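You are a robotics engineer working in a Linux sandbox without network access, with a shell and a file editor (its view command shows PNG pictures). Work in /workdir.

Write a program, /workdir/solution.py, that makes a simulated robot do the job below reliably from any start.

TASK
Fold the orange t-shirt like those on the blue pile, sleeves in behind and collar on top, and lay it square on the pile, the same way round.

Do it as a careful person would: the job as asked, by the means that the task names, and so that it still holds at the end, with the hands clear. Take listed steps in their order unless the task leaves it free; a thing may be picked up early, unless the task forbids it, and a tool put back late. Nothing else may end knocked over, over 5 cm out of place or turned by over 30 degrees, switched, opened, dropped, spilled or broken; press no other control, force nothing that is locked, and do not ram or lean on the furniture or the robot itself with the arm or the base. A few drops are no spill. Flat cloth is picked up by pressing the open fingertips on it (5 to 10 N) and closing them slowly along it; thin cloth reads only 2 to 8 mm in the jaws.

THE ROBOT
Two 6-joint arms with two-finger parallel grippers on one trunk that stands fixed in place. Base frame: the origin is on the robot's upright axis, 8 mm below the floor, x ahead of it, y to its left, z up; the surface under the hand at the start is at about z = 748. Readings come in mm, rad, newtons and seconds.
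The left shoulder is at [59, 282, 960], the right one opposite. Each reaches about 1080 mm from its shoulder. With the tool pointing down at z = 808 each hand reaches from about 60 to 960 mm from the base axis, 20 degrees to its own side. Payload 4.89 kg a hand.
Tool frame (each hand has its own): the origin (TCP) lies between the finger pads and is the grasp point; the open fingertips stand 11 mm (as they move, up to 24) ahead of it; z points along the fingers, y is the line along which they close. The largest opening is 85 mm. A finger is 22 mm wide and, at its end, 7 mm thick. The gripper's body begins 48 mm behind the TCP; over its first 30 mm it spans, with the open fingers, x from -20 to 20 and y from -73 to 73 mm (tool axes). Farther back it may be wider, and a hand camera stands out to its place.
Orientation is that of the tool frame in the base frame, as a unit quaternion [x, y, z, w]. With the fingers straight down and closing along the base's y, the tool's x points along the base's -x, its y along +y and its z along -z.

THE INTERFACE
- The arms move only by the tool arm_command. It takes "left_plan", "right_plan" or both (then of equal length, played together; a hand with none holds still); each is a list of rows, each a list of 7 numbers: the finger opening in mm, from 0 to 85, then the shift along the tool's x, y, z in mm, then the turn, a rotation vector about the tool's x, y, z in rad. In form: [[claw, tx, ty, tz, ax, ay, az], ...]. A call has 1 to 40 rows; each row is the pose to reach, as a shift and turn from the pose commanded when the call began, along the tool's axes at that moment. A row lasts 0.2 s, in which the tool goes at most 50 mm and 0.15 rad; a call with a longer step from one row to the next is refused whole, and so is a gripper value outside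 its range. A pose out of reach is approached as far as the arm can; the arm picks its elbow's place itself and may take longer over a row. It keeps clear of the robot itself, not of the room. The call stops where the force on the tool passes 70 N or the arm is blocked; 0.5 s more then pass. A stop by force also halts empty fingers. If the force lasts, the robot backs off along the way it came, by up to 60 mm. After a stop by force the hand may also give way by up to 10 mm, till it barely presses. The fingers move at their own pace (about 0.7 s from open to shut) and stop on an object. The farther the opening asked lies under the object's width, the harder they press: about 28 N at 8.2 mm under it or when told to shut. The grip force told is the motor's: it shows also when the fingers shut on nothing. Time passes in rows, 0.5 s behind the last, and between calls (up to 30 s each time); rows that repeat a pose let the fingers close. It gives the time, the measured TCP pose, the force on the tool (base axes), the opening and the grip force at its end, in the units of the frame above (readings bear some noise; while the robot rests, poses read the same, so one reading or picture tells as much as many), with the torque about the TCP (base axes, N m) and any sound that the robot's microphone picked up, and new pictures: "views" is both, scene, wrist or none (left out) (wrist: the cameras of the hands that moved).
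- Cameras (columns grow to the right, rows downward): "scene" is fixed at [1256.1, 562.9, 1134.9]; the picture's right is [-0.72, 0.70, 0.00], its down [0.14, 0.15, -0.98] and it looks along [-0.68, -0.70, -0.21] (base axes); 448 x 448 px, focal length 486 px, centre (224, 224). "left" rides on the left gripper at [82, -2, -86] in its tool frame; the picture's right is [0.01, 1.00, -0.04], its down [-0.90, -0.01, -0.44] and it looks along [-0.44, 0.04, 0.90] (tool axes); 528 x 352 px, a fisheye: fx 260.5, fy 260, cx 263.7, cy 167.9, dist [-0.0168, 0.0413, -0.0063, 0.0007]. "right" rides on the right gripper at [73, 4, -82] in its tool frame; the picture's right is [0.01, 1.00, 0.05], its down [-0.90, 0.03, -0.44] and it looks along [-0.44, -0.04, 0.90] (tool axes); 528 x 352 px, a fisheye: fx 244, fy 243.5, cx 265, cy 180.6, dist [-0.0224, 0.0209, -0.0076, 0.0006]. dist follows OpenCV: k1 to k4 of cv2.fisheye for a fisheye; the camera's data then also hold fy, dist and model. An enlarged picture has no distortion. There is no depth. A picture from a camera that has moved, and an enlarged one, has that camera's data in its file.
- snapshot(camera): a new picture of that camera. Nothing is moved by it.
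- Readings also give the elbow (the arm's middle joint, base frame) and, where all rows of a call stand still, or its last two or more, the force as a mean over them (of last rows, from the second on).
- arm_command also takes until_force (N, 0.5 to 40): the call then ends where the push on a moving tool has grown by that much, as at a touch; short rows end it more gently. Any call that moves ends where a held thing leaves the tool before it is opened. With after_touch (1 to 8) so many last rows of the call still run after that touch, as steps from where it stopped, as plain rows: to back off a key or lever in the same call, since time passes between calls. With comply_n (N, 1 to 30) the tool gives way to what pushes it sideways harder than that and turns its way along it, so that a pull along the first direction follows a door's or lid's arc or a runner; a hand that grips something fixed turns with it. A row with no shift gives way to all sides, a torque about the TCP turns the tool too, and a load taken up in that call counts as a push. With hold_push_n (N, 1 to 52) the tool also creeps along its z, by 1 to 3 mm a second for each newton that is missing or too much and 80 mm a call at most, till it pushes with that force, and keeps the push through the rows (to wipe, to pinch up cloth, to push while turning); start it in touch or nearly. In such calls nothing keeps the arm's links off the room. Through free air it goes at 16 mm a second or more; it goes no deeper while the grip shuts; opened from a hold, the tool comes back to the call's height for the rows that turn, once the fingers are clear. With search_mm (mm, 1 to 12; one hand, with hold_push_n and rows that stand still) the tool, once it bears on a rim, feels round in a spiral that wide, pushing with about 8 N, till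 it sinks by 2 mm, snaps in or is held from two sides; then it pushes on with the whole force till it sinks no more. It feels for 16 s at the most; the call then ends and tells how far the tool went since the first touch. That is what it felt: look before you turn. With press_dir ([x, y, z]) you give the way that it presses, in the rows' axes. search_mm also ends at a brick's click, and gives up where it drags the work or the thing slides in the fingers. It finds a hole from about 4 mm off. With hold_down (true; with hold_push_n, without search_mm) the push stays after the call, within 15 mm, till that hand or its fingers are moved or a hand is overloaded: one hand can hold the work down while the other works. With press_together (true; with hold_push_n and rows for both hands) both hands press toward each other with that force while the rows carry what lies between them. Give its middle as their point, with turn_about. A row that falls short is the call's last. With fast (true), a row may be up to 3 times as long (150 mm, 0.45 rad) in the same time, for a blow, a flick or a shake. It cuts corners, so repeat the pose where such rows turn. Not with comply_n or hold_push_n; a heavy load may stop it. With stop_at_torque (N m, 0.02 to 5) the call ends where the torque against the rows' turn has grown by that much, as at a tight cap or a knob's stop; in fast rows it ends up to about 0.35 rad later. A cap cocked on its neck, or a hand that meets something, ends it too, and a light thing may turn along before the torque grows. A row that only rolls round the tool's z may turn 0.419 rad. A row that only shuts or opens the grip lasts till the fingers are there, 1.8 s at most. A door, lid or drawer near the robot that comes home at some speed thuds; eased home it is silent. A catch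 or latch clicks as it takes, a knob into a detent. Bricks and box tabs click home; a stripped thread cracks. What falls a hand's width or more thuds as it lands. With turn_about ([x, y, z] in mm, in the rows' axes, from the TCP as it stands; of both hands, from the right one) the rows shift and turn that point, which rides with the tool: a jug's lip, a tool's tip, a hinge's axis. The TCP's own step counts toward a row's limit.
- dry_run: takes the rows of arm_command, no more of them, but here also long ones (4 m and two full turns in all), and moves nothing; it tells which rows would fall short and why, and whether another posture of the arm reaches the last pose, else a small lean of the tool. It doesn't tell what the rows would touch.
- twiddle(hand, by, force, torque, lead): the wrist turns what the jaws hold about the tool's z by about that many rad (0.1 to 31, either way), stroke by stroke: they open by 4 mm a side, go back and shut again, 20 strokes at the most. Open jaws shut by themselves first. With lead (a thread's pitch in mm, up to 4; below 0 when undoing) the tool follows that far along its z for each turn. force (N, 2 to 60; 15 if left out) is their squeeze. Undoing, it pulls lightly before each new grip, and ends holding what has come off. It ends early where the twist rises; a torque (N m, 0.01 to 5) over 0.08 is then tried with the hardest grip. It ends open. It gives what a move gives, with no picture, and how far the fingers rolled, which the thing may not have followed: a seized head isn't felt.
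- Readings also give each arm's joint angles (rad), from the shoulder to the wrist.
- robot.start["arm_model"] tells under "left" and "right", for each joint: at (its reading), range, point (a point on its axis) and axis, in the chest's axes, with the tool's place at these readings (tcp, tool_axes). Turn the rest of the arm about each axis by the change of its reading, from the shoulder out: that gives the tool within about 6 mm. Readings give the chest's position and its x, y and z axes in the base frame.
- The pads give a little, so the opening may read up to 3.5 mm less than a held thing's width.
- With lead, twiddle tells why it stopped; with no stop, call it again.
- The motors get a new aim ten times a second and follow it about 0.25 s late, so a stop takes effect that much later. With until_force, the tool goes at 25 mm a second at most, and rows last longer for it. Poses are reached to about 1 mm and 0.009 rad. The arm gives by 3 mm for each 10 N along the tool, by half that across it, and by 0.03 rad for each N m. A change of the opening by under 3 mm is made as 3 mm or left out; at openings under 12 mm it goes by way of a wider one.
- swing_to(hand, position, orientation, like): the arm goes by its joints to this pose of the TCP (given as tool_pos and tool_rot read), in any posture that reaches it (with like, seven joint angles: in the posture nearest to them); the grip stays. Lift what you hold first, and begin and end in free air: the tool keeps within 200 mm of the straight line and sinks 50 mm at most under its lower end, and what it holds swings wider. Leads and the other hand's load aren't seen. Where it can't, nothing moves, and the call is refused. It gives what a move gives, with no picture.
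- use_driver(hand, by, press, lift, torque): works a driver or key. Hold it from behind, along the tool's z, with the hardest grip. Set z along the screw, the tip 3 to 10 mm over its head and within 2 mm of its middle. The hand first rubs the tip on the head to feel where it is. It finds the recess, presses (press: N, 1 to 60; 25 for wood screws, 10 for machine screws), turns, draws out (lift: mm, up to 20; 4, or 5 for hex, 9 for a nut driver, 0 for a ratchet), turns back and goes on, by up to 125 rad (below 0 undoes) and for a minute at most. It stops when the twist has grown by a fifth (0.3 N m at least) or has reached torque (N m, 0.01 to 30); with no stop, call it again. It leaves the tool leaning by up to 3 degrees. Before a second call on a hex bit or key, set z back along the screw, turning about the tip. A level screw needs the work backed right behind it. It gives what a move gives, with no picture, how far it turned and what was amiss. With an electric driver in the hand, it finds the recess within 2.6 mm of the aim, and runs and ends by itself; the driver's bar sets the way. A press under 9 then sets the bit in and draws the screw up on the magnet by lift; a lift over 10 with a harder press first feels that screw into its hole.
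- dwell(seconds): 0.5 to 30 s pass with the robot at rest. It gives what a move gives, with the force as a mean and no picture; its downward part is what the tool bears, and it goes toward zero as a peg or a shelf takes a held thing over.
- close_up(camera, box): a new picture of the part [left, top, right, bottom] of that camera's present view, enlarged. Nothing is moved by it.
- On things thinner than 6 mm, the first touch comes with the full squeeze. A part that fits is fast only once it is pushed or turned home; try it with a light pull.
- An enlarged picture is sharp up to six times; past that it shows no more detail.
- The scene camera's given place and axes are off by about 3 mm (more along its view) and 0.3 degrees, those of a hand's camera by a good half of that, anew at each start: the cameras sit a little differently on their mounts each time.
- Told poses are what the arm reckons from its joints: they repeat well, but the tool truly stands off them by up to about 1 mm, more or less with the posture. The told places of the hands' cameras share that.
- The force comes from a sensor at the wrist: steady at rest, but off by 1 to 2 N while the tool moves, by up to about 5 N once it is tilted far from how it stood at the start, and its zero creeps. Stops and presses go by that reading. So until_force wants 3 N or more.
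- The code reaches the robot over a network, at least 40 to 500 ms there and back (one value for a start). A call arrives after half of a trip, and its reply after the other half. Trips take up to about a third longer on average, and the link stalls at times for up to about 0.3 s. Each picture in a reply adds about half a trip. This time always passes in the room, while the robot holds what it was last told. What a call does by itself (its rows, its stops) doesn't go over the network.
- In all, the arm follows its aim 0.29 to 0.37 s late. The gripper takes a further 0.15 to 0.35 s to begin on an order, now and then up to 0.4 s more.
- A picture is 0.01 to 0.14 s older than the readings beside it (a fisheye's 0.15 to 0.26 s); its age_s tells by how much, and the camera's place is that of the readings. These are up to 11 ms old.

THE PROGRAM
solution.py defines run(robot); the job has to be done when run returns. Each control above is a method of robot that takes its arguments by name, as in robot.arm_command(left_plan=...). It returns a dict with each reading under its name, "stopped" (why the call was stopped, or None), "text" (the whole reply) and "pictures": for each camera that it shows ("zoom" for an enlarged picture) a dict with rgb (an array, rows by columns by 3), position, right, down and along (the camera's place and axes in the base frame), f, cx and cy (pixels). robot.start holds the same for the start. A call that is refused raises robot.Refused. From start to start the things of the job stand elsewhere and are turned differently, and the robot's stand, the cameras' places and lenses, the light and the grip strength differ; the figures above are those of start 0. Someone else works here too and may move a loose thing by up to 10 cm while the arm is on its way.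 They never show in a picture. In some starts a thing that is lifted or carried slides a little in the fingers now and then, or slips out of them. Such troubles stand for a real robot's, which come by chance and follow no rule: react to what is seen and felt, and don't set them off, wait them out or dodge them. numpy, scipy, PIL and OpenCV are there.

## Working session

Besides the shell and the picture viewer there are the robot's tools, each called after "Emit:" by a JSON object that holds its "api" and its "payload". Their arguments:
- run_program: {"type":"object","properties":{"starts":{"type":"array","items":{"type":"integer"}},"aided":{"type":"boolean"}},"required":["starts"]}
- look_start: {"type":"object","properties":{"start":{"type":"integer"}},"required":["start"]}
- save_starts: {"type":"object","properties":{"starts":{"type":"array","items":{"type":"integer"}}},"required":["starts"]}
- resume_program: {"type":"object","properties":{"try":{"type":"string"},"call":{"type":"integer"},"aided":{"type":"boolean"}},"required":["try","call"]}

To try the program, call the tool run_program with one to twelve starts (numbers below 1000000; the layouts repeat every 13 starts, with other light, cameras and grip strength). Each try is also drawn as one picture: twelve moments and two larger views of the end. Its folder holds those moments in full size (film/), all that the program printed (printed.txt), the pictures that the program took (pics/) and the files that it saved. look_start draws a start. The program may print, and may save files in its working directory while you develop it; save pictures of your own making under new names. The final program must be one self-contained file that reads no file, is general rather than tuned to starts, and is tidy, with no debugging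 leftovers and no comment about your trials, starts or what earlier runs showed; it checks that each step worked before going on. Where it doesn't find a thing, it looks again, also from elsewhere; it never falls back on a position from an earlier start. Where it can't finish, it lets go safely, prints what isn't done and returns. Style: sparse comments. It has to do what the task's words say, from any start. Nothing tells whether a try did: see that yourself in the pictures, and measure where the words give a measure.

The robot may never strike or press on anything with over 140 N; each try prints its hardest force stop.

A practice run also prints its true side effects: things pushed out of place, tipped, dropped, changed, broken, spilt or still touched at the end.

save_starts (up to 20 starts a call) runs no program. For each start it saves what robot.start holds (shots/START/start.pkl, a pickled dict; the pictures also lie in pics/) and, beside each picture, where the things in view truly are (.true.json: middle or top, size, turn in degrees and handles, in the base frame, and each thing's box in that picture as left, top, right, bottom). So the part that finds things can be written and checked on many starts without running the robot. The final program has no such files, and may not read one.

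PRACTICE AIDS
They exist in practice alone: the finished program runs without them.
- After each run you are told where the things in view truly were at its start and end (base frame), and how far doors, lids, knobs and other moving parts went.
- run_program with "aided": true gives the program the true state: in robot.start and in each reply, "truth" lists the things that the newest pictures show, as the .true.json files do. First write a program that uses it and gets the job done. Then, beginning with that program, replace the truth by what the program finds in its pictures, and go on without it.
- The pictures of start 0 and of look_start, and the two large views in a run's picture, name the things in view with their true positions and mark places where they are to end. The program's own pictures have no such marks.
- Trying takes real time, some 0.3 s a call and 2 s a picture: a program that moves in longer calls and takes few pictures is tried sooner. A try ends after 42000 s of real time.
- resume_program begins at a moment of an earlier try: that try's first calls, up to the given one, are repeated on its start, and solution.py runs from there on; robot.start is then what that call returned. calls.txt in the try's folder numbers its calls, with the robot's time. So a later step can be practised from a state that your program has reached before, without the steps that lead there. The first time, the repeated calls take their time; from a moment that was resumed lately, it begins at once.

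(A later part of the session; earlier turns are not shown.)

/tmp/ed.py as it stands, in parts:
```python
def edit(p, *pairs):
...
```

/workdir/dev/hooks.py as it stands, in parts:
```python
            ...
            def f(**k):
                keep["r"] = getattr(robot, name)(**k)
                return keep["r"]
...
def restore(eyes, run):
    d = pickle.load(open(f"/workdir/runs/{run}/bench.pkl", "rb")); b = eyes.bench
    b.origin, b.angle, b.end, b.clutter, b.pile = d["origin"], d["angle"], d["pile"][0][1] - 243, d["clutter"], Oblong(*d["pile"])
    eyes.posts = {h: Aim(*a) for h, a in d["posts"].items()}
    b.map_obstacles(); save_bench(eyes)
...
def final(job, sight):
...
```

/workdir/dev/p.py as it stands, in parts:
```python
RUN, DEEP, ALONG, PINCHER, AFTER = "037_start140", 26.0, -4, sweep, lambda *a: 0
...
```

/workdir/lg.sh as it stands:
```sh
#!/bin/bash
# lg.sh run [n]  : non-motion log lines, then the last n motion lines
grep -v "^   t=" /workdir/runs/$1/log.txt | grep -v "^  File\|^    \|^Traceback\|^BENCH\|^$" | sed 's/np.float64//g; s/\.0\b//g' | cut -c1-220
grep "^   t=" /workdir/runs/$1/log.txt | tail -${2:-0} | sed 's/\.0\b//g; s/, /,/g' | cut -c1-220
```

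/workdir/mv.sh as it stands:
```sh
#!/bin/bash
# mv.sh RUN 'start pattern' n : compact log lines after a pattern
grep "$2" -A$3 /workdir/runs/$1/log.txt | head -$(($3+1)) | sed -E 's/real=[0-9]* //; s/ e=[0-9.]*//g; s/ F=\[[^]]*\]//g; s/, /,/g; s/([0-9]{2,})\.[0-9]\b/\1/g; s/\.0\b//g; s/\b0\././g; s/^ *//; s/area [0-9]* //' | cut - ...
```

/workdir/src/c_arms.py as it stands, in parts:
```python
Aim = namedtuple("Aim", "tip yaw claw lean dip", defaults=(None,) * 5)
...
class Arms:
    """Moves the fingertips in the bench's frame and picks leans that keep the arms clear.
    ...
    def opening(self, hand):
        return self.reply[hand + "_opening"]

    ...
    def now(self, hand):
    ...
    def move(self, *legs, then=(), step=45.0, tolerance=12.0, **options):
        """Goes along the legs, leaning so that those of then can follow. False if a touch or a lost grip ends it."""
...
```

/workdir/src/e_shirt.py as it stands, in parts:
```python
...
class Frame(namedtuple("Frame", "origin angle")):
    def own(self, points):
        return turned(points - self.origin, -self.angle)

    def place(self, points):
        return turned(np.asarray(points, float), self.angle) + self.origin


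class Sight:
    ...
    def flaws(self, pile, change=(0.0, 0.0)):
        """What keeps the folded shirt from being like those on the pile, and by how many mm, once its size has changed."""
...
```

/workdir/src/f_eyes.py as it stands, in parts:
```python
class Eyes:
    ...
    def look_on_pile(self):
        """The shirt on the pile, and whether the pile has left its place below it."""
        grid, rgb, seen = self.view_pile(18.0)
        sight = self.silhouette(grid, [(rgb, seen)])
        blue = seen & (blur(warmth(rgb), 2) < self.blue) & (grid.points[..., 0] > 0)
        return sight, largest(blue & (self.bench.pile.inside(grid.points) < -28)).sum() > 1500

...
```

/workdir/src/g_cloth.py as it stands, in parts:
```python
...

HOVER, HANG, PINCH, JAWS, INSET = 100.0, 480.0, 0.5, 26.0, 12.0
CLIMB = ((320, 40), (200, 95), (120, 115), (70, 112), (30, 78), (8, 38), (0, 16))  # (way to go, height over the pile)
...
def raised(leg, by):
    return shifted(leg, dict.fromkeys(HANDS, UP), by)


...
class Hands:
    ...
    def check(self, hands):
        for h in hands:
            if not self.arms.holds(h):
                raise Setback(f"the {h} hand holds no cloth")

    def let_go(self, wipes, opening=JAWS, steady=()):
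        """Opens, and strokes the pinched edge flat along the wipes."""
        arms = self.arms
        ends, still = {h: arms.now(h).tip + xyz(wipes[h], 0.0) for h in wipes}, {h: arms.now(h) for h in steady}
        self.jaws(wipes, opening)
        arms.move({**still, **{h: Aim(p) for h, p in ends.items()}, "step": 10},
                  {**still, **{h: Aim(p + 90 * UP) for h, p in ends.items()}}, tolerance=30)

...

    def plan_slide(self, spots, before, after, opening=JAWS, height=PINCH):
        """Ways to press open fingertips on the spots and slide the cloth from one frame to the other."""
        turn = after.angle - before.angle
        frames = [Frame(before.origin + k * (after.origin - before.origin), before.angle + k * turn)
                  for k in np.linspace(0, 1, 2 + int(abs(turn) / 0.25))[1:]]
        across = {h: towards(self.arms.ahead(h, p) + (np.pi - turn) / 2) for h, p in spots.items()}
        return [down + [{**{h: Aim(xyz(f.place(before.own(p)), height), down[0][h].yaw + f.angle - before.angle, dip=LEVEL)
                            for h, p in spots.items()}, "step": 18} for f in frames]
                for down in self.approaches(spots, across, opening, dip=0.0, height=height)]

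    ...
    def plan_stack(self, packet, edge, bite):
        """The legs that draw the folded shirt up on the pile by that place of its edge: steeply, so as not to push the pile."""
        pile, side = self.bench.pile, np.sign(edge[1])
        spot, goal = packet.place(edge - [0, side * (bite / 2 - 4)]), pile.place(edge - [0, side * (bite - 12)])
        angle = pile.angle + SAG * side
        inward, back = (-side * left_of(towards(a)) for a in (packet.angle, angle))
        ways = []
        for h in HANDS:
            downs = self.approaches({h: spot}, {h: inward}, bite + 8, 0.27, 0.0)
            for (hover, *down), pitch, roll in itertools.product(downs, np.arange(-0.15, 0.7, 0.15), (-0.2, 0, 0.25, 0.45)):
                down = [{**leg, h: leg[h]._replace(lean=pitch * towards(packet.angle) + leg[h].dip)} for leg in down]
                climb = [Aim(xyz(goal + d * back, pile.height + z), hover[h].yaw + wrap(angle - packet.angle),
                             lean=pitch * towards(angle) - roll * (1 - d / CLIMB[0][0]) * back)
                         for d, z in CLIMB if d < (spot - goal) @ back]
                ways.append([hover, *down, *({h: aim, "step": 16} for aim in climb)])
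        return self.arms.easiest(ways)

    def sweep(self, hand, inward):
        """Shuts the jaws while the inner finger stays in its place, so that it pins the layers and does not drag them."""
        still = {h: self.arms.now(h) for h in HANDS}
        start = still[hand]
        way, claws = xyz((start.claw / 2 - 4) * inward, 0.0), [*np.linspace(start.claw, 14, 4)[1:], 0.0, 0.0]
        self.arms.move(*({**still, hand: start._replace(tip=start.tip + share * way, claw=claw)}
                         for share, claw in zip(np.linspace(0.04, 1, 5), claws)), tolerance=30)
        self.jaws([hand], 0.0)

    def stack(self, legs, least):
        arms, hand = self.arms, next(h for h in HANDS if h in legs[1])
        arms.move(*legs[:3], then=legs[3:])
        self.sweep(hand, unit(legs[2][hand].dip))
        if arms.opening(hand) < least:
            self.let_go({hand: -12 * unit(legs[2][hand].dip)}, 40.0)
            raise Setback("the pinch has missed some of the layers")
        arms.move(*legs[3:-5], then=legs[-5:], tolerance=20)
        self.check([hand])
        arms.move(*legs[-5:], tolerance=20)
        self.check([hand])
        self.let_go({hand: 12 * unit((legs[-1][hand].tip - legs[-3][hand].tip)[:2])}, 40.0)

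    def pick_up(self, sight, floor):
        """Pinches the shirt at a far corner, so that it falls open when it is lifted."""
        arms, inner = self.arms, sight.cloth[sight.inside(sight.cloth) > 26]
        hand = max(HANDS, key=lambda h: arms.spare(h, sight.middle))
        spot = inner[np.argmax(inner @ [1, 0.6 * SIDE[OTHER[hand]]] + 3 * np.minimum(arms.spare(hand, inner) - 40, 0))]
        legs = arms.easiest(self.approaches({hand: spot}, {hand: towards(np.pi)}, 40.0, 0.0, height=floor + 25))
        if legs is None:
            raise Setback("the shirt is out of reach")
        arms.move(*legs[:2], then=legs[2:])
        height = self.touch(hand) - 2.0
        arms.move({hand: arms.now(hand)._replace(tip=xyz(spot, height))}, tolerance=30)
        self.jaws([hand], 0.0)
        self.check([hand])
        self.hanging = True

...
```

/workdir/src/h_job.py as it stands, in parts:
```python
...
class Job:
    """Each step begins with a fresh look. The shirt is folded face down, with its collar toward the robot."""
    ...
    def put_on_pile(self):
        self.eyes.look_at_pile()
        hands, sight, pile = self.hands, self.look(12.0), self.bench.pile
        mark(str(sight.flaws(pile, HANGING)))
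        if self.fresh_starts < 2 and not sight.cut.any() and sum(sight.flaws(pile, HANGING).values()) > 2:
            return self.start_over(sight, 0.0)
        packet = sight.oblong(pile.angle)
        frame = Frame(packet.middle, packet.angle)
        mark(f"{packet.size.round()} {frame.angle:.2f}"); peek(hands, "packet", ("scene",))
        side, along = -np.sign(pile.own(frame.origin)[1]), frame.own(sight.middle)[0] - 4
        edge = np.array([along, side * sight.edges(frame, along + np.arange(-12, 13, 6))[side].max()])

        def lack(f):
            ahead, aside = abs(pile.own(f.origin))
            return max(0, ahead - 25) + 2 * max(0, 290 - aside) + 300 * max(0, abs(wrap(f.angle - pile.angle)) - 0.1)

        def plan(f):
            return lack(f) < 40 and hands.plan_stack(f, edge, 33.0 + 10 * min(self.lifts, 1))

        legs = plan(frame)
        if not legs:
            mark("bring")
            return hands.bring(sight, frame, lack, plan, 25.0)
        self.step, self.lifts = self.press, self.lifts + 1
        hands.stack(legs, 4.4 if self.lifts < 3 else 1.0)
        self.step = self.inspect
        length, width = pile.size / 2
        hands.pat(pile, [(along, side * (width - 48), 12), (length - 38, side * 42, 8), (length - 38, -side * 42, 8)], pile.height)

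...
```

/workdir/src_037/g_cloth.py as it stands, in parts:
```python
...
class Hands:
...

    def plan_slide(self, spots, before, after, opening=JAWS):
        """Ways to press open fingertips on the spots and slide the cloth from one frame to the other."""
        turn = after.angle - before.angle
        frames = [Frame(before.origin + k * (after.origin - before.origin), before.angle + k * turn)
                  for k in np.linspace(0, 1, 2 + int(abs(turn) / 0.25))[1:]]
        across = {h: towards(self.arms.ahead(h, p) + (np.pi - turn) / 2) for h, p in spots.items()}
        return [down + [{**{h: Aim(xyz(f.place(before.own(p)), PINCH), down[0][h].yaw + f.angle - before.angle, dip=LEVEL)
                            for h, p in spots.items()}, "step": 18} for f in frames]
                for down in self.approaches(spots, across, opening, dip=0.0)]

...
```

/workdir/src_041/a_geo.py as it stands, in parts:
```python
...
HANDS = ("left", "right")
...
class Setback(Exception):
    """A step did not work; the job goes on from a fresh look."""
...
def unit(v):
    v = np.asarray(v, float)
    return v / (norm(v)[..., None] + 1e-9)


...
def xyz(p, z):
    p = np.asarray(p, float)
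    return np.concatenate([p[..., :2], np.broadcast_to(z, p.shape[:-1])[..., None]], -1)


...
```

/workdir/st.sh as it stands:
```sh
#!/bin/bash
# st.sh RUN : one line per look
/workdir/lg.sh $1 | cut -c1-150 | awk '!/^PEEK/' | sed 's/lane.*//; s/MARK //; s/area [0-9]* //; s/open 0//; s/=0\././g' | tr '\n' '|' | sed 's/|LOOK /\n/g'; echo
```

```bash
cd /workdir; cat dev/hooks.py; cat dev/t9.py; cat dev/t10.py; cat dev/p.py; cat dev/ed.py; cat dev/lib.py
```

```text
# ---- dev hooks
import pickle, time
_T0 = time.time()
_N = [0]; _L = [0]
_pic = Eyes.picture
def _picture(self, hand, wide=None, points=None):
    keep = {}
    class R:
        def __getattr__(s, name):
            def f(**k):
                keep["r"] = getattr(robot, name)(**k)
                return keep["r"]
            return f
    robot, self.robot = self.robot, R()
    try:
        pic = _pic(self, hand, wide, points)
    finally:
        self.robot = robot
    _N[0] += 1
    tr = keep["r"].get("truth")
    tr = (tr["things"] if isinstance(tr, dict) else tr) if tr else []
    self.truth = next((o for o in tr if o["name"].startswith("orange")), getattr(self, "truth", None))
    pickle.dump({"pic": pic, "truth": tr, "origin": self.bench.origin, "angle": self.bench.angle}, open(f"p{_N[0]:03d}_{hand}{'' if wide is None else '_z'}.pkl", "wb"))
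    return pic
Eyes.picture = _picture
_LOG = open("log.txt", "w")
def dbg(*a):
    print(*a, file=_LOG, flush=True)
_send = Arms.send
def _send2(self, rows, options):
    try:
        why = _send(self, rows, options)
        if why and "as much as was asked" not in why: dbg("   SETBACK", why[:120])
        return why
    finally:
        r = self.reply
        if 'out of reach' in r['text']: dbg('   SHORT', [l[:200] for l in r['text'].split('\n') if 'out of reach' in l])
        dbg(f"   t={r['t']} real={time.time()-_T0:.0f} n={len(rows)}", *[f"{h[0]}: {self.now(h).tip.round(1).tolist()} y={self.now(h).yaw:.2f} ln={self.now(h).lean.round(2).tolist()} e={norm(self.sent[h][0]-self.measured(h)[0]):.1f} F={r[h+'_ft_force']} o={r[h+'_opening']}" for h in HANDS],
            [l[:100] for l in r["text"].split("\n") if "sound" in l or "heard" in l] or "")
Arms.send = _send2
def save_img(name, im):
    cv2.imwrite(name + ".png", np.ascontiguousarray(np.clip(im, 0, 255).astype(np.uint8)[::-1, ::-1, ::-1]))
def save_map(eyes, name="map"):
    b = eyes.bench
    pics, shirt = eyes.scan()
    im = np.mean([b.from_above(p, b.grid, 0.0)[0] * (0.5 + 0.5 * b.from_above(p, b.grid, 0.0)[1][..., None]) for p in pics], 0)
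    for m, c in ((shirt, (255, 0, 255)), (b.clutter, (255, 0, 0)), (b.pile.inside(b.grid.points) > 0, (255, 255, 0)), (b.grid.points[..., 0] > 0, (0, 255, 0)), (norm(b.grid.points - b.pile.place([90, 0])) < 12, (255, 255, 0))):
        im[m & ~ndimage.binary_erosion(m)] = c
    save_img(name, im)
def guarded(f):
    def run(robot):
        import traceback
        try:
            f(robot)
        except Exception as e:
            dbg(traceback.format_exc())
            tb = traceback.extract_tb(e.__traceback__)
            print("EXC", type(e).__name__, str(e)[:100], [f"{t.name}:{t.lineno}" for t in tb[1:]])
    return run
_look = Eyes.look
def _look2(self, *a):
    s = _look(self, *a); _L[0] = _N[0]
    tr = getattr(self, "truth", None)
    t = self.bench.local(np.array(tr["own_corners"] + [tr["neck"]], float)) if tr else None
    pickle.dump({"low": s.grid.low, "mask": s.mask, "n": _N[0], "truth": t, "open": tr and tr["lies_open"], "t": self.arms.reply["t"], "clutter": self.bench.clutter, "lane": self.bench.lane, "top": tr and tr["top_z"] - self.bench.origin[2]}, open(f"look{_N[0]:03d}.pkl", "wb"))
    dbg("LOOK", _N[0], "area", s.area, "open", tr and tr["lies_open"], "top", tr and round(tr["top_z"] - self.bench.origin[2]), "lane", self.bench.lane, None if t is None else t.round().astype(int).tolist())
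    return s
Eyes.look = _look2
def save_bench(eyes):
    bench = eyes.bench
    pickle.dump(dict(origin=bench.origin, angle=bench.angle, end=bench.end, clutter=bench.clutter, pile=tuple(bench.pile), posts={h: tuple(a) for h, a in eyes.posts.items()}), open("bench.pkl", "wb"))
    dbg("BENCH", bench.origin.round(1), bench.angle, bench.pile)
def restore(eyes, run):
    d = pickle.load(open(f"/workdir/runs/{run}/bench.pkl", "rb")); b = eyes.bench
    b.origin, b.angle, b.end, b.clutter, b.pile = d["origin"], d["angle"], d["pile"][0][1] - 243, d["clutter"], Oblong(*d["pile"])
    eyes.posts = {h: Aim(*a) for h, a in d["posts"].items()}
    b.map_obstacles(); save_bench(eyes)
def peek(hands, tag, cams=("scene", "right")):
    for c in cams:
        r = hands.arms.robot.snapshot(camera=c)
        cv2.imwrite(f"k_{int(hands.arms.reply['t']):04d}_{tag}_{c}.png", np.ascontiguousarray(r["pictures"][c]["rgb"][..., ::-1]))
    tr = r.get("truth")
    tr = (tr["things"] if isinstance(tr, dict) else tr) if tr else []
    dbg("PEEK", tag, [(o["name"][:8], hands.bench.local(np.array(o["centre"], float)).round().astype(int).tolist(), o.get("top_z") if o["name"].startswith("or") else "") for o in tr if "shirt" in o["name"]])

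def mark(text, *items):
    dbg("MARK", text.strip())
    f = f"mark{_L[0]:03d}.pkl"
    import os
    old = pickle.load(open(f, "rb")) if os.path.exists(f) else ([], "")
    pickle.dump((old[0] + [(np.array(p), c, r) for p, c, r in items], old[1] + text + ("" if text.endswith("\n") else " ")), open(f, "wb"))
def final(job, sight):
    pile = job.bench.pile; p = pile.own(sight.outline); ob = sight.oblong(pile.angle)
    im = sight.views[0][0].copy(); m = pile.inside(sight.grid.points) > 0; im[m & ~ndimage.binary_erosion(m)] = (0, 255, 255)
    first = False
    h = job.eyes.pile_hand(); g = Grid(pile.middle - 160, pile.middle + 160, 0.8); z = job.eyes.picture(h, job.eyes.picture(h), xyz(g.points[::399, ::399].reshape(-1, 2), pile.height))
    im = job.bench.from_above(z, g, pile.height + 15)[0]; m = pile.inside(g.points) > 0; im[m & ~ndimage.binary_erosion(m)] = (0, 255, 255); tr = getattr(job.eyes, "truth", None)
    save_img("final0" if first else "final", im); peek(job.hands, "end", ("scene",))
    t = f"FINAL far/left {(p.max(0) - pile.size / 2).round()} near/right {(-p.min(0) - pile.size / 2).round()} size {ob.size.round()} turn {np.degrees(wrap(ob.angle - pile.angle)):.0f}"
    t += f" top {tr['top_z'] - job.bench.origin[2] - pile.height:.0f}" if tr else ""
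    dbg(t); first or print(t)
_survey = Job.survey
def _survey2(self):
    _survey(self); save_bench(self.eyes)
Job.survey = _survey2
PEEKS = False
_jaws = Hands.jaws
def _jaws2(self, hands, opening):
    if PEEKS and opening > 0: peek(self, "held", tuple(hands))
    _jaws(self, hands, opening)
    if PEEKS and opening > 0: peek(self, "open", tuple(hands))
Hands.jaws = _jaws2
CAP = 800
_put_down = Hands.put_down
def _put_down2(self):
    _put_down(self)
    if self.arms.reply["t"] > CAP: raise RuntimeError("dev time cap")
Hands.put_down = _put_down2

def run(robot):
    job = Job(robot); restore(job.eyes, RUN); job.half = job.bench.pile.size[1] / 2 - 2
    job.step, job.sides, job.shakes = getattr(job, STEP), SIDES, 2
    for _ in range(12):
        job.step()
        if job.step is None or job.step.__name__ == STOP: break

def truth(job, tag, cams=("right",)):
    for c in cams:
        r = job.arms.robot.snapshot(camera=c)
        if c == "scene":
            px = project(r["pictures"][c], job.bench.world(job.arms.now("right").tip + [0, 50, -20]))
            px = np.clip(px, 60, 387)
            r2 = job.arms.robot.close_up(camera=c, box=[int(px[0] - 60), int(px[1] - 60), int(px[0] + 60), int(px[1] + 60)]); im = r2["pictures"]["zoom"]["rgb"]
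        else: im = r["pictures"][c]["rgb"]
        cv2.imwrite(f"k_{int(r['t'] if 't' in r else job.arms.reply['t']):04d}_{tag}_{c}.png", np.ascontiguousarray(im[..., ::-1]))
    tr = r.get("truth"); tr = (tr["things"] if isinstance(tr, dict) else tr) if tr else []
    o = next((o for o in tr if o["name"].startswith("orange")), None)
    f = lambda p: job.bench.pile.own(job.bench.local(np.array(p, float))[..., :2]).round().astype(int).tolist()
    if o: print(tag, "neck", f(o["neck"]), "own", f(o["own_corners"]), "c", f(o["centre"]), "cor", f(o["corners"]), "top", round(o["top_z"] - job.bench.origin[2]), [(f(b["centre"]), b["yaw"]) for b in tr if "blue" in b["name"]] if tag in ("end", "nudged") else "", "o", job.arms.opening("right"))

def run(robot):
    job = Job(robot); restore(job.eyes, RUN); job.eyes.blue = -0.2
    hands, arms, pile = job.hands, job.arms, job.bench.pile
    sight = job.look(12.0)
    packet = sight.oblong(pile.angle)
    frame = Frame(packet.middle, packet.angle); side = -1.0
    grip = frame.own(sight.snap(frame.place([frame.own(sight.middle)[0] + ALONG, side * packet.size[1] / 2]), DEEP))
    goal = pile.place(grip + [0, -side * 6])
    legs = hands.plan_stack(frame, grip, DEEP, goal)
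    hand = next(h for h in HANDS if h in legs[1])
    PINCHER(job, legs, hand)
    truth(job, "pinched")
    climb = [shifted(leg, {hand: xyz(arms.now(hand).tip - legs[2][hand].tip, 0.0)}) for leg in legs[3:]]
    arms.move(*climb[:-4], then=climb[-4:], tolerance=20)
    truth(job, "hung")
    arms.move(*climb[-4:], tolerance=20)
    truth(job, "laid")
    hands.let_go({hand: 12 * unit((legs[-1][hand].tip - legs[-3][hand].tip)[:2])}, 40.0)
    length, width = pile.size / 2
    hands.pat(pile, [(grip[0], side * (width - 48), 12), (length - 38, side * 42, 8), (length - 38, -side * 42, 8)], pile.height)
    sight, _ = job.eyes.look_on_pile(); final(job, sight); truth(job, "end")
    AFTER(job, sight)
def plain(job, legs, hand):
    job.hands.pinch(legs, 4.4)
def nudge(job, sight):
    import shutil; shutil.copy("final.png", "final0.png")
    hands, arms, pile = job.hands, job.arms, job.bench.pile
    ob = sight.oblong(pile.angle); h = job.eyes.pile_hand()
    legs = arms.easiest(hands.plan_slide({h: ob.middle}, Frame(ob.middle, ob.angle), Frame(pile.middle, pile.angle), 85.0, pile.height + 10))
    hands.slide(legs, 30.0)
    sight, _ = job.eyes.look_on_pile(); final(job, sight); truth(job, "nudged")
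def sweep(job, legs, hand):
    arms = job.arms; way = xyz(unit(legs[2][hand].dip), 0.0)
    down = [shifted(leg, {hand: -SHIFT * way}) for leg in legs[:3]]
    down = [{**leg, hand: leg[hand]._replace(claw=OPEN)} for leg in down]
    arms.move(*down, then=legs[3:])
    print("F", arms.force(hand))
    still = {h: arms.now(h) for h in HANDS}
    claws = [*np.linspace(OPEN, 14, 4)[1:], 0.0, 0.0]
    arms.move(*({**still, hand: still[hand]._replace(tip=still[hand].tip + SHIFT * k * way, claw=c)} for k, c in zip((0.05, 0.27, 0.52, 0.77, 1), claws)))
    job.hands.jaws([hand], 0.0)
    print("F", arms.force(hand))
RUN, DEEP, ALONG, PINCHER, AFTER = "037_start140", 26.0, -4, sweep, lambda *a: 0
OPEN, SHIFT = 38.0, 15.0
def edit(p, *pairs):
    p='/workdir/src/'+p; s=open(p).read()
    for a,b in pairs:
        if isinstance(a,tuple):
            i=s.index(a[0]); j=s.index(a[1],i) if a[1] else len(s); s=s[:i]+b+s[j:]
        else:
            assert s.count(a)==1,(p,a,s.count(a)); s=s.replace(a,b)
    open(p,'w').write(s)
import glob, pickle, sys
exec("".join(open(f).read() for f in sorted(glob.glob("/workdir/src/*.py"))))
class Dummy:
    def __init__(s):
        s.start = {"left_tool_pos": [653, 282, 1068], "right_tool_pos": [653, -282, 1068], "left_tool_rot": [0, 1, 0, 0], "right_tool_rot": [0, 1, 0, 0], "left_opening": 85, "right_opening": 85}
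def load(f):
    d = pickle.load(open(f if f.startswith("/") else "/workdir/runs/" + f, "rb"))
    if isinstance(d, dict) and "pic" in d: d["pic"].setdefault("opening", 85.0)
    return d
def put(arms, aims):
    for h, a in aims.items():
        arms.sent[h] = arms.pose(h, np.array(a[0], float), a[1], np.array(a[3], float))
PILES = {0:(751,-605,779,-101),1:(591,-539,766,-130),2:(956,-51,774,-57),3:(846,-297,776,-77),4:(742,-498,777,-95),5:(679,-598,772,-103),6:(714,-375,773,-98),7:(834,-314,780,-82),8:(866,-331,764,-78),9:(900,49,766,-58),10:(763,-537,780,-100),11:(739,-555,761,-92),12:(745,-614,767,-99)}
sys.path.insert(0, '/workdir/dev')
from mont import mont
from PIL import Image
def draw(rgb, grid, items, label="", px=400):
    im = np.clip(rgb, 0, 255).astype(np.uint8)[::-1, ::-1].copy()
    H, W = im.shape[:2]
    def P(p):
        q = (np.asarray(p)[:2] - grid.low) / grid.cell
        return int(W - 1 - q[1]), int(H - 1 - q[0])
    for pts, col, r, *txt in items:
        for k, p in enumerate(np.atleast_2d(pts)):
            if len(p) < 2: continue
            cv2.circle(im, P(p), r, col, -1)
            if txt: cv2.putText(im, txt[0][k], (P(p)[0] + 5, P(p)[1]), 0, 0.7, col, 2)
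    s = px / max(H, W)
    im = cv2.resize(im, None, fx=s, fy=s, interpolation=cv2.INTER_AREA)
    for k, l in enumerate(label.split("\n")):
        cv2.putText(im, l, (3, 13 + 14 * k), 0, 0.45, (0, 0, 0), 3); cv2.putText(im, l, (3, 13 + 14 * k), 0, 0.45, (255, 255, 0), 1)
    return Image.fromarray(im)
def setup(run):
    d = load(run + "/bench.pkl"); b = Bench()
    b.origin, b.angle, b.end, b.clutter, b.pile = d["origin"], d["angle"], d["pile"][0][1] - 243, d["clutter"], Oblong(*d["pile"])
    b.map_obstacles(); arms = Arms(Dummy(), b); put(arms, d["posts"])
    return b, arms
def explain(arms, legs):
    pts, fault, cost = arms.plan(legs); print("fault", round(fault, 1), "cost", round(cost, 1))
    for p in pts:
        r = [arms.postures(h, p[h])[1:] for h in HANDS]
        o = max(0, -5 - arms.gaps(*[x[0].reshape(-1, 3).astype(np.float32) for x in r])[0, 0])
        if o + r[0][1] + r[1][1] > 1: print("  ", *[f"{h[0]} {p[h].tip.round()} y={p[h].yaw:.1f} {p[h].lean.round(2)} f={x[1][0]:.0f}" for h, x in zip(HANDS, r)], "ov", round(o))
BASES = {0:(-691,487,-524,-336),1:(-843,-9,-289,-641),2:(-319,479,-744,-245),3:(-437,466,-587,-360),4:(-573,465,-489,-370),5:(-664,445,-448,-367),6:(-567,316,-450,-516),7:(-485,435,-577,-400),8:(-455,503,-605,-323),9:(-331,359,-749,-370),10:(-679,418,-512,-405),11:(-538,545,-479,-293),12:(-644,523,-502,-305)}
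class Mock(Dummy):
    def arm_command(s, **k):
        r = dict(s.arms.reply, stopped=None, text=""); s.rows = getattr(s, "rows", 0) + 3 + max(len(k.get(h + "_plan", [])) for h in HANDS)
        for h in HANDS:
            p, q = s.arms.sent[h]
            if h + "_plan" in k:
                row = k[h + "_plan"][-1]; p, q = p + q.apply(row[1:4]), q * Rot.from_rotvec(row[4:]); r[h + "_opening"] = max(row[0], 3)
            r[h + "_tool_pos"], r[h + "_tool_rot"], r[h + "_ft_force"] = p, q.as_quat(), [0, 0, 0]
        return r
def mock(n):
    fs = [f for f in sorted(glob.glob("/workdir/runs/*/bench.pkl")) if int(f.split("start")[1].split("/")[0]) % 13 == n]
    if fs: b, _ = setup(fs[-1].split("/")[-2])
    else:
        l, r = np.array(BASES[n], float).reshape(2, 2); b = Bench(); b.angle = np.pi / 2 - bearing(l - r)
        b.origin = xyz(BASE["left"][:2] - turned(l, b.angle), 748.0); b.pile = Oblong(np.array([195., -380]), 0.0, np.array([221., 183]), 40.0); b.end = -623.
        b.clutter = (norm(b.grid.points - [90, 370]) < 28) | (norm(b.grid.points - [210, 340]) < 28) | (norm(b.grid.points - [210, 520]) < 90); b.map_obstacles()
    robot = Mock(); arms = robot.arms = Arms(robot, b); eyes = Eyes(robot, arms, b)
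    eyes.posts = {h: eyes.post(h, np.array([40.0, 150 * SIDE[h], 530.0]), 560) for h in HANDS}; put(arms, eyes.posts)
    return b, arms, eyes
def synth(loop):
    g = Grid((-10, -450), (610, 450), 1.0); return Sight(g, filled(g, loop) & (g.points[..., 0] > 6))
def sight(run, n=-1):
    L = load(sorted(glob.glob(f"/workdir/runs/{run}/look*.pkl"))[n])
    return Sight(Grid(L["low"], L["low"] + np.array(L["mask"].shape) - 0.5, 1.0), L["mask"])
def rescan(run, upto=None):
    b, arms = setup(run); eyes = Eyes(None, arms, b); arms.move = lambda *a, **k: True
    for f in sorted(glob.glob(f"/workdir/runs/{run}/look*.pkl"))[:upto]:
        n = load(f)["n"]; ps = {h: load(glob.glob(f"/workdir/runs/{run}/p{n - 3 + k:03d}_*")[0])["pic"] for k, h in enumerate(HANDS)}
        eyes.picture = lambda h: ps[h]; eyes.scan()
    return b, ps
def mapim(b, ps, label, px=600):
    im = np.mean([b.from_above(p, b.grid, 0.0)[0] * (0.5 + 0.5 * b.from_above(p, b.grid, 0.0)[1][..., None]) for p in ps.values()], 0)
    im[b.clutter & ~ndimage.binary_erosion(b.clutter, iterations=2)] = (255, 0, 0)
    return draw(im, b.grid, [], label, px)
def relook(f, z=5.0):
    L = load(f); d = f.rsplit("/", 1)[0]; g = Grid(L["low"], L["low"] + np.array(L["mask"].shape) - 0.5, 1.0)
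    ds = [load(glob.glob(f"{d}/p{L['n'] - k:03d}_*")[0]) for k in (1, 0)]
    b = Bench(); b.origin, b.angle = ds[0]["origin"], ds[0]["angle"]
    return Eyes.silhouette(g, [b.from_above(x["pic"], g, z) for x in ds]), L
def looks(pat): return sorted(glob.glob(f"/workdir/runs/{pat}.pkl"))
```

```bash
cd /workdir; ./st.sh 041_start152; ./st.sh 041_start153; ./st.sh 041_start157; ./st.sh 041_start150; ls runs/041_start152 | head -30; cat dev/stacks.py
```

```text
LOOK 12 .24 top 73 |m.18 h.00 s.50 n.21 t=-198
16 .25 top 64 |m.19 h.00 s.50 n.09 t=-254|hold 0
20 .83 top 23 |m.47 h.75 s.97 n.20 t=-12|hold 1
24 .84 top 20 |m.51 h.75 s=1.00 n.28 t=-14|hold 1
28 .87 top 22 |m.67 h.92 s=1.00 n.26 t=5
32 .78 top 25 |m.43 h.47 s=1.00 n.12 t=-43|hold -1
36 .81 top 33 |m.58 h=1.00 s.45 n.09 t=-12|hold 1
40 .87 top 23 |m.66 h=1.00 s=1.00 n.12 t=0|smooth
44 .9 top 20 |m.72 h=1.00 s.96 n.17 t=9|side
48 .66 top 28 |[-7,-10,-13,-13,-23][(85.5)]|bring
52 .66 top 26 |[-10,-11,-13,-12,-12][(91.5)]|side
56 .49 top 45 |[-4,-9,-14,-16,-21][(90.5),(95.5)]|half|drift [  0. -26.]
62 .27 top 37 |[234. 190.] -0.03 0.90
67 .27 top 35 |{}|[236. 188.] -0.04|FINAL far/left [-19. 106.] near/right [17.  9.] size [214. 286.] turn 41 top 47|{'it is too large': (80.44483703815484), 'it is not square': (30.070372887179197), 'something sticks out': (52.66584266450323), 'it is not in lin
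75 .26 top 61 |m.20 h.00 s.85 n.41 t=-304|hold 0
79 .58 top 30 |m.29 h.10 s.50 n.19 t=-141|hold 0
83 .59 top 30 |m.27 h.08 s.50 n.14 t=-142|hold 0
87 .6 top 35 |m.29 h.08 s.50 n.15 t=-131|hold 0
91 .57 top 32 |m.26 h.86 s.50 n.00 t=-111|hold 0|RuntimeError: dev time cap|
LOOK 12 .24 top 72 |m.18 h.00 s.50 n.18 t=-201
16 .25 top 60 |m.19 h.00 s.50 n.11 t=-255|hold 0
20 .81 top 26 |m.43 h.75 s.76 n.20 t=-28|hold 1
24 .88 top 18 |m.77 h=1.00 s=1.00 n.05 t=14|side
28 .69 top 35 |[-10,-8,-8,-13,-22][(87.5)]|bring
32 .7 top 31 |[-2,-4,-6,-9,-13][(97.5)]|side
36 .51 top 38 |[5,4,-6,-17,-21][(102.5),(96.5)]|half|drift [-19.   8.]
42 .26 top 37 |[223. 198.] -0.10 0.90
47 .26 top 36 |{}|[223. 196.] -0.08|bring
52 .27 top 35 |{}|[222. 195.] -0.05|FINAL far/left [-18.  93.] near/right [13. -2.] size [201. 263.] turn 29 top 37|{'it is too small': (2.282749005726629), 'it is too large': (53.863051063691216), 'it is not square': (18.081675420833832), 'something sticks out
60 .19 top 69 |m.17 h.52 s.00 n.00 t=-265
64 .2 top 67 |m.16 h.49 s.00 n.00 t=-262|hold 0
68 .5 top 45 |m.29 h.65 s.00 n.00 t=-144|hold 0
72 .56 top 35 |m.29 h.85 s.17 n.00 t=-80|hold 0
76 .63 top 26 |m.47 h.11 s=1.00 n.08 t=-155|hold -1
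80 .9 top 21 |m.71 h.95 s=1.00 n.24 t=-3|hold 1
84 .91 top 22 |m.78 h=1.00 s=1.00 n.06 t=15|side
88 .69 top 32 |[-10,-11,-13,-13,-14][(90.5)]|bring
92 .71 top 30 |[0,-3,-7,-8,-10][(96.5)]|side|RuntimeError: dev time cap|
LOOK 12 .24 top 73 |m.18 h.00 s.50 n.16 t=-197
16 .26 top 56 |m.19 h.00 s.50 n.18 t=-247|hold 0
20 .84 top 27 |m.55 h.95 s.50 n.09 t=-36|hold 1
24 .94 top 23 |m.88 h=1.00 s=1.00 n.07 t=19|side
28 .73 top 34 |[-2,-4,-6,-8,-9][(91.5)]|side
32 .48 top 55 |[-5,-5,-9,-16,-13][(88.5),(83.5)]|half|drift [-11.   2.]
38 .28 top 46 |[226. 198.] 0.02 0.90
43 .28 top 42 |{}|[227. 198.] 0.03|FINAL far/left [ 3. 32.] near/right [ 4. 22.] size [223. 234.] turn 3 top 42|{'it is too large': (25.622890144790574), 'something sticks out': (13.595334784203132), 'it is not in line with the pile': (7.797107017395973)}
51 .23 top 95 |m.15 h.46 s.00 n.00 t=-249
55 .26 top 86 |m.15 h.48 s.00 n.00 t=-177|hold 0|   SHORT ['left hand out of reach, approached as far as the arm can: row 6 (row 6: joint 3 at its end (1 is at the shoulder); short by 4 mm and 0 rad)
59 .5 top 37 |m.27 h.89 s.17 n.00 t=-149|hold 0
63 .54 top 36 |m.25 h.00 s.54 n.41 t=-172|hold 0
67 .56 top 34 |m.32 h.18 s.50 n.07 t=-155|hold 0
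71 .58 top 32 |m.27 h.18 s.50 n.06 t=-160|hold 0
75 .54 top 35 |m.31 h.17 s.50 n.05 t=-157|hold 0
79 .56 top 34 |m.32 h.16 s.50 n.06 t=-161|hold 0
83 .54 top 33 |m.23 h.21 s.46 n.08 t=-158|hold 0|RuntimeError: dev time cap|
LOOK 12 .24 top 73 |m.18 h.00 s.50 n.17 t=-200
16 .25 top 65 |m.19 h.00 s.50 n.09 t=-254|hold 0|   SETBACK stopped in row 4 (right hand): the held thing left the tool; the commanded pose is now the measured one
20 .3 top 71 |m.20 h.71 s.00 n.00 t=-233|hold 0
24 .77 top 23 |m.59 h.42 s.96 n.13 t=-101|hold -1
28 .96 top 16 |m.84 h.90 s.95 n.15 t=17|hold 1
32 .93 top 26 |m.70 h=1.00 s.92 n.06 t=24|side
36 .73 top 32 |[3,2,-1,-1,-3][(84.5)]|bring|   SETBACK stopped in row 26 (right hand): the force on the tool passed its limit at 87 N (the readings are from after the stop) (h
40 .73 top 32 |[3,2,-1,-1,-4][(85.5)]|bring|   SETBACK stopped in row 26 (right hand): the force on the tool passed its limit at 92 N (the readings are from after the stop) (h
44 .73 top 32 |[3,2,-1,-1,-4][(85.5)]|bring
48 .73 top 32 |[13,11,8,6,4][(75.5)]|side
52 .43 top 38 |[-14,-14,-26,-41,-34][(99.5),(72.5)]|[-81,-83,-95,-108,-101][(101.5)]
56 .43 top 38 |m.25 h.37 s.10 n.01 t=-140|hold 0
60 .44 top 38 |m.24 h.35 s.15 n.09 t=-142|hold 0
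64 .71 top 31 |m.53 h.92 s.50 n.08 t=-92|hold 1
68 .87 top 30 |m.72 h.92 s=1.00 n.55 t=8
72 .89 top 27 |m.66 h.89 s.96 n.27 t=7
76 .78 top 35 |m.48 h.63 s=1.00 n.16 t=-31|hold 1
80 .89 top 31 |m.79 h.89 s=1.00 n.09 t=16|side
84 .7 top 26 |[-5,-6,-8,-9,-20][(107.5)]|bring
88 .71 top 26 |[14,10,-57,-65,-1][(110.5)]|[-58,-60,-128,-137,-81][]
92 .71 top 26 |m.48 h.72 s.78 n.11 t=-47|hold -1|RuntimeError: dev time cap|
bench.pkl
calls.txt
film
film.png
final.png
k_0494_top_left.png
k_0494_top_right.png
k_0494_top_scene.png
k_0542_packet_scene.png
k_0587_end_scene.png
log.txt
look012.pkl
look016.pkl
look020.pkl
look024.pkl
look028.pkl
look032.pkl
look036.pkl
look040.pkl
look044.pkl
look048.pkl
look052.pkl
look056.pkl
look062.pkl
look067.pkl
look075.pkl
look079.pkl
look083.pkl
look087.pkl
look091.pkl
exec(open('/workdir/dev/lib.py').read())
import re,os
pat=re.compile(r"l: (\[.*?\]) y=(\S+) ln=(\[.*?\]).*o=(\S+) r: (\[.*?\]) y=(\S+) ln=(\[.*?\]).*o=(\S+)")
ims=[]; PX=int(sys.argv[2]) if len(sys.argv)>2 else 220
for d in [d for p in sys.argv[1].split(',') for d in sorted(glob.glob('/workdir/runs/'+p))]:
    run=d.split('/')[-1]; b,arms=setup(run); L=open(d+'/log.txt').read().split('\n')
    ks=[i for i,l in enumerate(L) if l.startswith('PEEK packet') and not L[i+1].startswith('MARK bring')]
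    for k in ks:
        fin=next((l for l in L[k:k+16] if l.startswith('FINAL')),None)
        if not fin: continue
        n=int([l for l in L[:k] if l.startswith('LOOK')][-1].split()[1])
        M=[[eval(x) for x in pat.search(l).groups()] for l in L[k+1:k+9] if pat.search(l)]
        i=0 if M[0][0][2]<20 else 4
        s,LL=relook(f'{d}/look{n:03d}.pkl',12.0); pk=s.oblong(b.pile.angle); sh=[m for m in M if m[i+3]<20]
        print(run[9:],HANDS[i//4][0],'pk',pk.size.round().astype(int),f'{np.degrees(pk.angle-b.pile.angle):.0f}d',b.pile.own(pk.middle).round().astype(int),'grip',pk.own(np.array(M[0][i][:2])).round().astype(int),'ln',M[0][i+2],sh[-1][i+2],'o',[m[i+3] for m in sh],fin[6:].replace('.','').replace('far/left ','').replace('near/right ',''))
        g=Grid(pk.middle-150,pk.middle+150,1.0); im=np.stack([s.grid.sample(s.views[1][0][...,c],g.points) for c in range(3)],-1)
        ims+=[draw(im,g,[(np.array(M[0][i][:2]),(255,0,0),4)],run[9:],PX)]
        x=load(glob.glob(f'{d}/p{n+3:03d}*')[0]); g=Grid(b.pile.middle-150,b.pile.middle+150,1.0); im=b.from_above(x['pic'],g,b.pile.height+15)[0]; im*=min(2,200/np.percentile(im[...,0],90))
        ims+=[draw(im,g,[(b.pile.place(b.pile.size/2*[(1,1),(1,-1),(-1,1),(-1,-1)]),(0,255,255),3)],'',PX)]
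W=Image.new('RGB',(PX*8,PX*((len(ims)+7)//8)))
for k,i in enumerate(ims): W.paste(i,(PX*(k%8),PX*(k//8)))
W.save('/workdir/pics/m.png')
```

```bash
cd /workdir; python3 dev/stacks.py '041*' | cut -c1-190; ./mv.sh 041_start153 'LOOK 52 ' 12; grep -n "" runs/041_start153/calls.txt | sed -n '150,175p' | cut -c1-100
```

```text
143 r pk [224 187] -3d [ 11 452] grip [-10 -80] ln [0.01, 0.27] [0.0, 0.0] o [8.4, 8.4, 7.1, 7.6] [ 1 11] [0 6] size [222 191] turn 4 top 36
145 r pk [237 182] -8d [  9 365] grip [-11 -79] ln [0.33, 0.24] [0.3, -0.01] o [6.1, 6.1, 6.1, 6.1] [ 4 10] [11  6] size [230 193] turn 5 top 35
146 r pk [241 174] -2d [ 44 448] grip [-14 -74] ln [0.01, 0.27] [0.0, 0.0] o [6.4, 6.4, 6.4, 6.4] [-3 -0] [6 1] size [224 179] turn -2 top 33
147 r pk [235 177] -5d [ 12 299] grip [-10 -76] ln [0.02, 0.27] [0.0, 0.0] o [6.5, 6.5, 6.5, 6.5] [ 9 -4] [4 5] size [232 185] turn -1 top 36
148 r pk [234 192] -3d [ 45 385] grip [-12 -84] ln [0.01, 0.27] [0.0, 0.0] o [5.9, 5.9, 5.1, 5.1] [ 5 10] [ 3 12] size [226 204] turn -2 top 39
149 r pk [232 194] 2d [ 49 448] grip [ -8 -84] ln [-0.02, 0.27] [-0.01, -0.25] o [6.5, 6.5, 5.0, 5.0] [6 4] [ 3 17] size [228 206] turn 0 top 37
152 l pk [236 188] -4d [ -7 322] grip [-10 -81] ln [0.16, 0.26] [0.14, -0.25] o [5.3, 5.3, 3.7, 3.7] [-19 106] [17  9] size [214 286] turn 41 top 47
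153 r pk [222 195] -4d [ 10 283] grip [ -9 -85] ln [0.01, 0.27] [0.0, 0.0] o [5.5, 5.5, 3.5, 3.5] [-18  93] [13 -2] size [201 263] turn 29 top 37
154 r pk [228 177] -5d [ 52 390] grip [ -9 -74] ln [0.02, 0.27] [0.0, 0.0] o [7.5, 7.5, 7.1, 7.1] [-9  7] [ 6 -2] size [216 188] turn 2 top 38
155 r pk [232 182] -8d [ 46 470] grip [-12 -77] ln [0.03, 0.27] [0.0, 0.0] o [7.9, 7.9, 7.2, 7.2] [5 3] [ 5 -1] size [228 184] turn 0 top 37
157 r pk [227 198] 0d [-40 335] grip [ -8 -86] ln [0.14, 0.27] [0.13, -0.45] o [7.1, 7.1, 4.3, 4.3] [ 3 32] [ 4 22] size [223 234] turn 3 top 42
LOOK 52 open .27 top 35 lane 74 [[279,25,10],[263,-40,14],[220,-9,9],[183,8,21],[296,-31,0]]
MARK {}
MARK [222. 195.] -.05
PEEK packet [('orange t',[190,-24,10],785)]
t=408 n=21 l: [-336,610,330] y=.72 ln=[0,0] o=85 r: [182,-111,.5] y=-.05 ln=[.01,.27] o=41 
t=410 n=5 l: [-336,610,330] y=.72 ln=[0,0] o=85 r: [183,-95,.5] y=-.05 ln=[.01,.27] o=5.5 
t=411 n=1 l: [-336,610,330] y=.72 ln=[0,0] o=85 r: [183,-95,.5] y=-.05 ln=[.01,.27] o=5.5 
t=414 n=12 l: [-336,610,330] y=.72 ln=[0,0] o=85 r: [193,-187,135] y=-.04 ln=[0,0] o=3.5 
t=419 n=19 l: [-336,610,330] y=.72 ln=[0,0] o=85 r: [185,-387,56] y=-.04 ln=[0,0] o=3.5 
t=421 n=1 l: [-336,610,330] y=.72 ln=[0,0] o=85 r: [185,-387,56] y=-.04 ln=[0,0] o=40 
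t=422 n=4 l: [-336,610,330] y=.72 ln=[-0,-0] o=85 r: [183,-399,146] y=-.04 ln=[-0,0] o=40 
t=430 n=30 l: [-336,609,329] y=.72 ln=[0,0] o=85 r: [263,-267,148] y=.02 ln=[-0,0] o=45 
t=432 n=6 l: [-336,609,329] y=.72 ln=[0,0] o=85 r: [203,-310,400] y=-.00 ln=[0,-0] o=85 
150:150 393.3 s snapshot
151:151 393.7 s snapshot
152:152 397.5 s dwell
153:153 397.8 s close_up
154:154 398.2 s close_up
155:155 399.4 s snapshot
156:156 408.3 s arm_command
157:157 410.4 s arm_command
158:158 411.4 s arm_command
159:159 414.7 s arm_command
160:160 419.4 s arm_command
161:161 421.0 s arm_command
162:162 422.8 s arm_command
163:163 430.1 s arm_command
164:164 432.2 s arm_command
165:165 434.4 s dwell
166:166 434.7 s snapshot
167:167 435.3 s snapshot
168:168 435.7 s close_up
169:169 436.1 s snapshot
170:170 440.0 s arm_command
171:171 443.7 s arm_command
172:172 444.8 s arm_command
173:173 447.8 s arm_command
174:174 450.5 s arm_command
175:175 459.4 s arm_command
```

```bash
cd /workdir
cd dev; python3 - <<'E'
from ed import edit
edit('g_cloth.py',
("def plan_slide(self, spots, before, after, opening=JAWS, height=PINCH):","def plan_slide(self, spots, before, after, opening=JAWS):"),
("Aim(xyz(f.place(before.own(p)), height), down","Aim(xyz(f.place(before.own(p)), PINCH), down"),
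("across, opening, dip=0.0, height=height)]","across, opening, dip=0.0)]"),
("{h: inward}, bite + 8, 0.27, 0.0)","{h: inward}, bite + 8, 11 / (bite + 8), 0.0, PINCH - (bite - 33) / 6)"),
("way, claws = xyz((start.claw / 2 - 4) * inward, 0.0), [*np.linspace(start.claw, 14, 4)[1:], 0.0, 0.0]",
 "way = xyz((start.claw / 2 - 4) * inward, PINCH - start.tip[2])\n        claws = [*np.linspace(start.claw, 14, round(start.claw / 10))[1:], 0.0, 0.0]"),
("zip(np.linspace(0.04, 1, 5), claws)","zip(np.linspace(0.04, 1, len(claws)), claws)"),
(("    def stack(self","    def pick_up"),'''    def stack(self, legs, least):
        """Plays the planned legs, but sets the edge down again if the jaws hold less than the least thickness."""
        arms, hand = self.arms, next(h for h in HANDS if h in legs[1])
        inward, wipe = unit(legs[2][hand].dip), 0.6 * legs[2][hand].claw - 13
        arms.move(*legs[:3], then=legs[3:])
        self.sweep(hand, inward)
        shut = {hand: arms.now(hand), "step": 12}
        way = [shut, raised(shut, 35.0), *legs[3:]]
        for done, upto in ((1, 2), (2, len(way) - 5), (len(way) - 5, len(way))):
            if arms.opening(hand) < least:
                arms.move(*way[:done][::-1], tolerance=30)
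                self.let_go({hand: -wipe * inward}, 40.0)
                raise Setback("the pinch has missed some of the layers")
            arms.move(*way[done:upto], then=way[upto:], tolerance=20)
        self.check([hand])
        self.let_go({hand: wipe * unit((legs[-1][hand].tip - legs[-3][hand].tip)[:2])}, 40.0)

'''))
edit('h_job.py',("33.0 + 10 * min(self.lifts, 1)","BITE + 10 * min(self.lifts, 1)"),("4.4 if self.lifts < 3","4.6 if self.lifts < 3"))
edit('g_cloth.py',("HOVER, HANG, PINCH, JAWS, INSET = 100.0, 480.0, 0.5, 26.0, 12.0","HOVER, HANG, PINCH, JAWS, INSET, BITE = 100.0, 480.0, 0.5, 26.0, 12.0, 45.0"))
E
cat > t10.py <<'E'

def run(robot):
    job = Job(robot); restore(job.eyes, RUN); job.eyes.blue = -0.2; job.half = job.bench.pile.size[1] / 2 - 1
    job.eyes.look_at_pile = lambda: 0
    _s = Arms.send
    def send(self, *a):
        r = _s(self, *a); O.append(min(self.opening(h) for h in HANDS)); return r
    Arms.send = send
    try: job.put_on_pile()
    finally: print([o for o in O if o < 20])
    sight, _ = job.eyes.look_on_pile(); final(job, sight); print(sight.flaws(job.bench.pile))
O = []
E
echo 'RUN = "041_start153"' > p.py; cd ..; ./mk.sh dev/t10.py dev/p.py; sed -n '145,150p' runs/041_start153/calls.txt
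```

```text
1689 solution.py
145 380.2 s arm_command
146 386.2 s arm_command
147 388.5 s dwell
148 388.8 s snapshot
149 393.1 s arm_command
150 393.3 s snapshot
```

Emit:
{"api": "resume_program", "payload": {"try": "041_start153", "call": 149, "aided": true}}

```text
start 153: the program ran to its end; ended at 439 s after 22 calls; force stops 0; side effects: none; picture: runs/042_start153/film.png
truly, at the start (base frame, mm): orange t-shirt middle [835.0, -235.0, 774.0], its own corners (two of the hem, then the upper outer ends) [[853.0, -242.0, 750.0], [819.0, -184.0, 750.0], [797.0, -148.0, 754.0], [902.0, -308.0, 749.0]], the middle of its top edge [834.0, -120.0, 750.0], 24% lying open; shade ring middle [776.0, 228.0, 757.0], turned -3.0 degrees; folded blue t-shirt middle [763.0, -537.0, 780.0], turned -100.0 degrees; folded blue t-shirt middle [772.0, -547.0, 758.0], turned -103.0 degrees
truly, at the end (base frame, mm): orange t-shirt middle [758.0, -525.0, 802.0], its own corners (two of the hem, then the upper outer ends) [[857.0, -450.0, 794.0], [823.0, -555.0, 801.0], [791.0, -519.0, 795.0], [763.0, -482.0, 814.0]], the middle of its top edge [859.0, -547.0, 792.0], 29% lying open; folded blue t-shirt middle [763.0, -537.0, 780.0], turned -100.0 degrees; folded blue t-shirt middle [772.0, -547.0, 758.0], turned -103.0 degrees
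[5.9, 5.9, 5.5, 5.5, 5.5]
FINAL far/left [-1. 31.] near/right [-4.  5.] size [213. 217.] turn 4 top 36
{'it is too large': np.float64(8.480953172036266)}
```

```bash
cd /workdir; ls runs | tail -3; ls runs/042_start153 runs/042_start153/film; python3 dev/stacks.py '042*' 300 | cut -c1-190
```

```text
041_start155
041_start157
042_start153
runs/042_start153:
bench.pkl
calls.txt
film
film.png
final.png
k_0394_packet_scene.png
k_0434_end_scene.png
log.txt
look004.pkl
mark004.pkl
p001_left.pkl
p002_right.pkl
p003_left_z.pkl
p004_right_z.pkl
p005_right.pkl
p006_right.pkl
p007_right_z.pkl
pics
printed.txt
solution.py

runs/042_start153/film:
00_0s.png
01_28s.png
02_50s.png
03_77s.png
04_106s.png
05_129s.png
06_163s.png
07_194s.png
08_246s.png
09_319s.png
10_386s.png
11_439s.png
153 r pk [224 196] -5d [  8 283] grip [ -7 -78] ln [0.01, 0.21] [0.0, 0.0] o [5.9, 5.9, 5.5, 5.5, 5.5] [-1 31] [-4  5] size [213 217] turn 4 top 36
```

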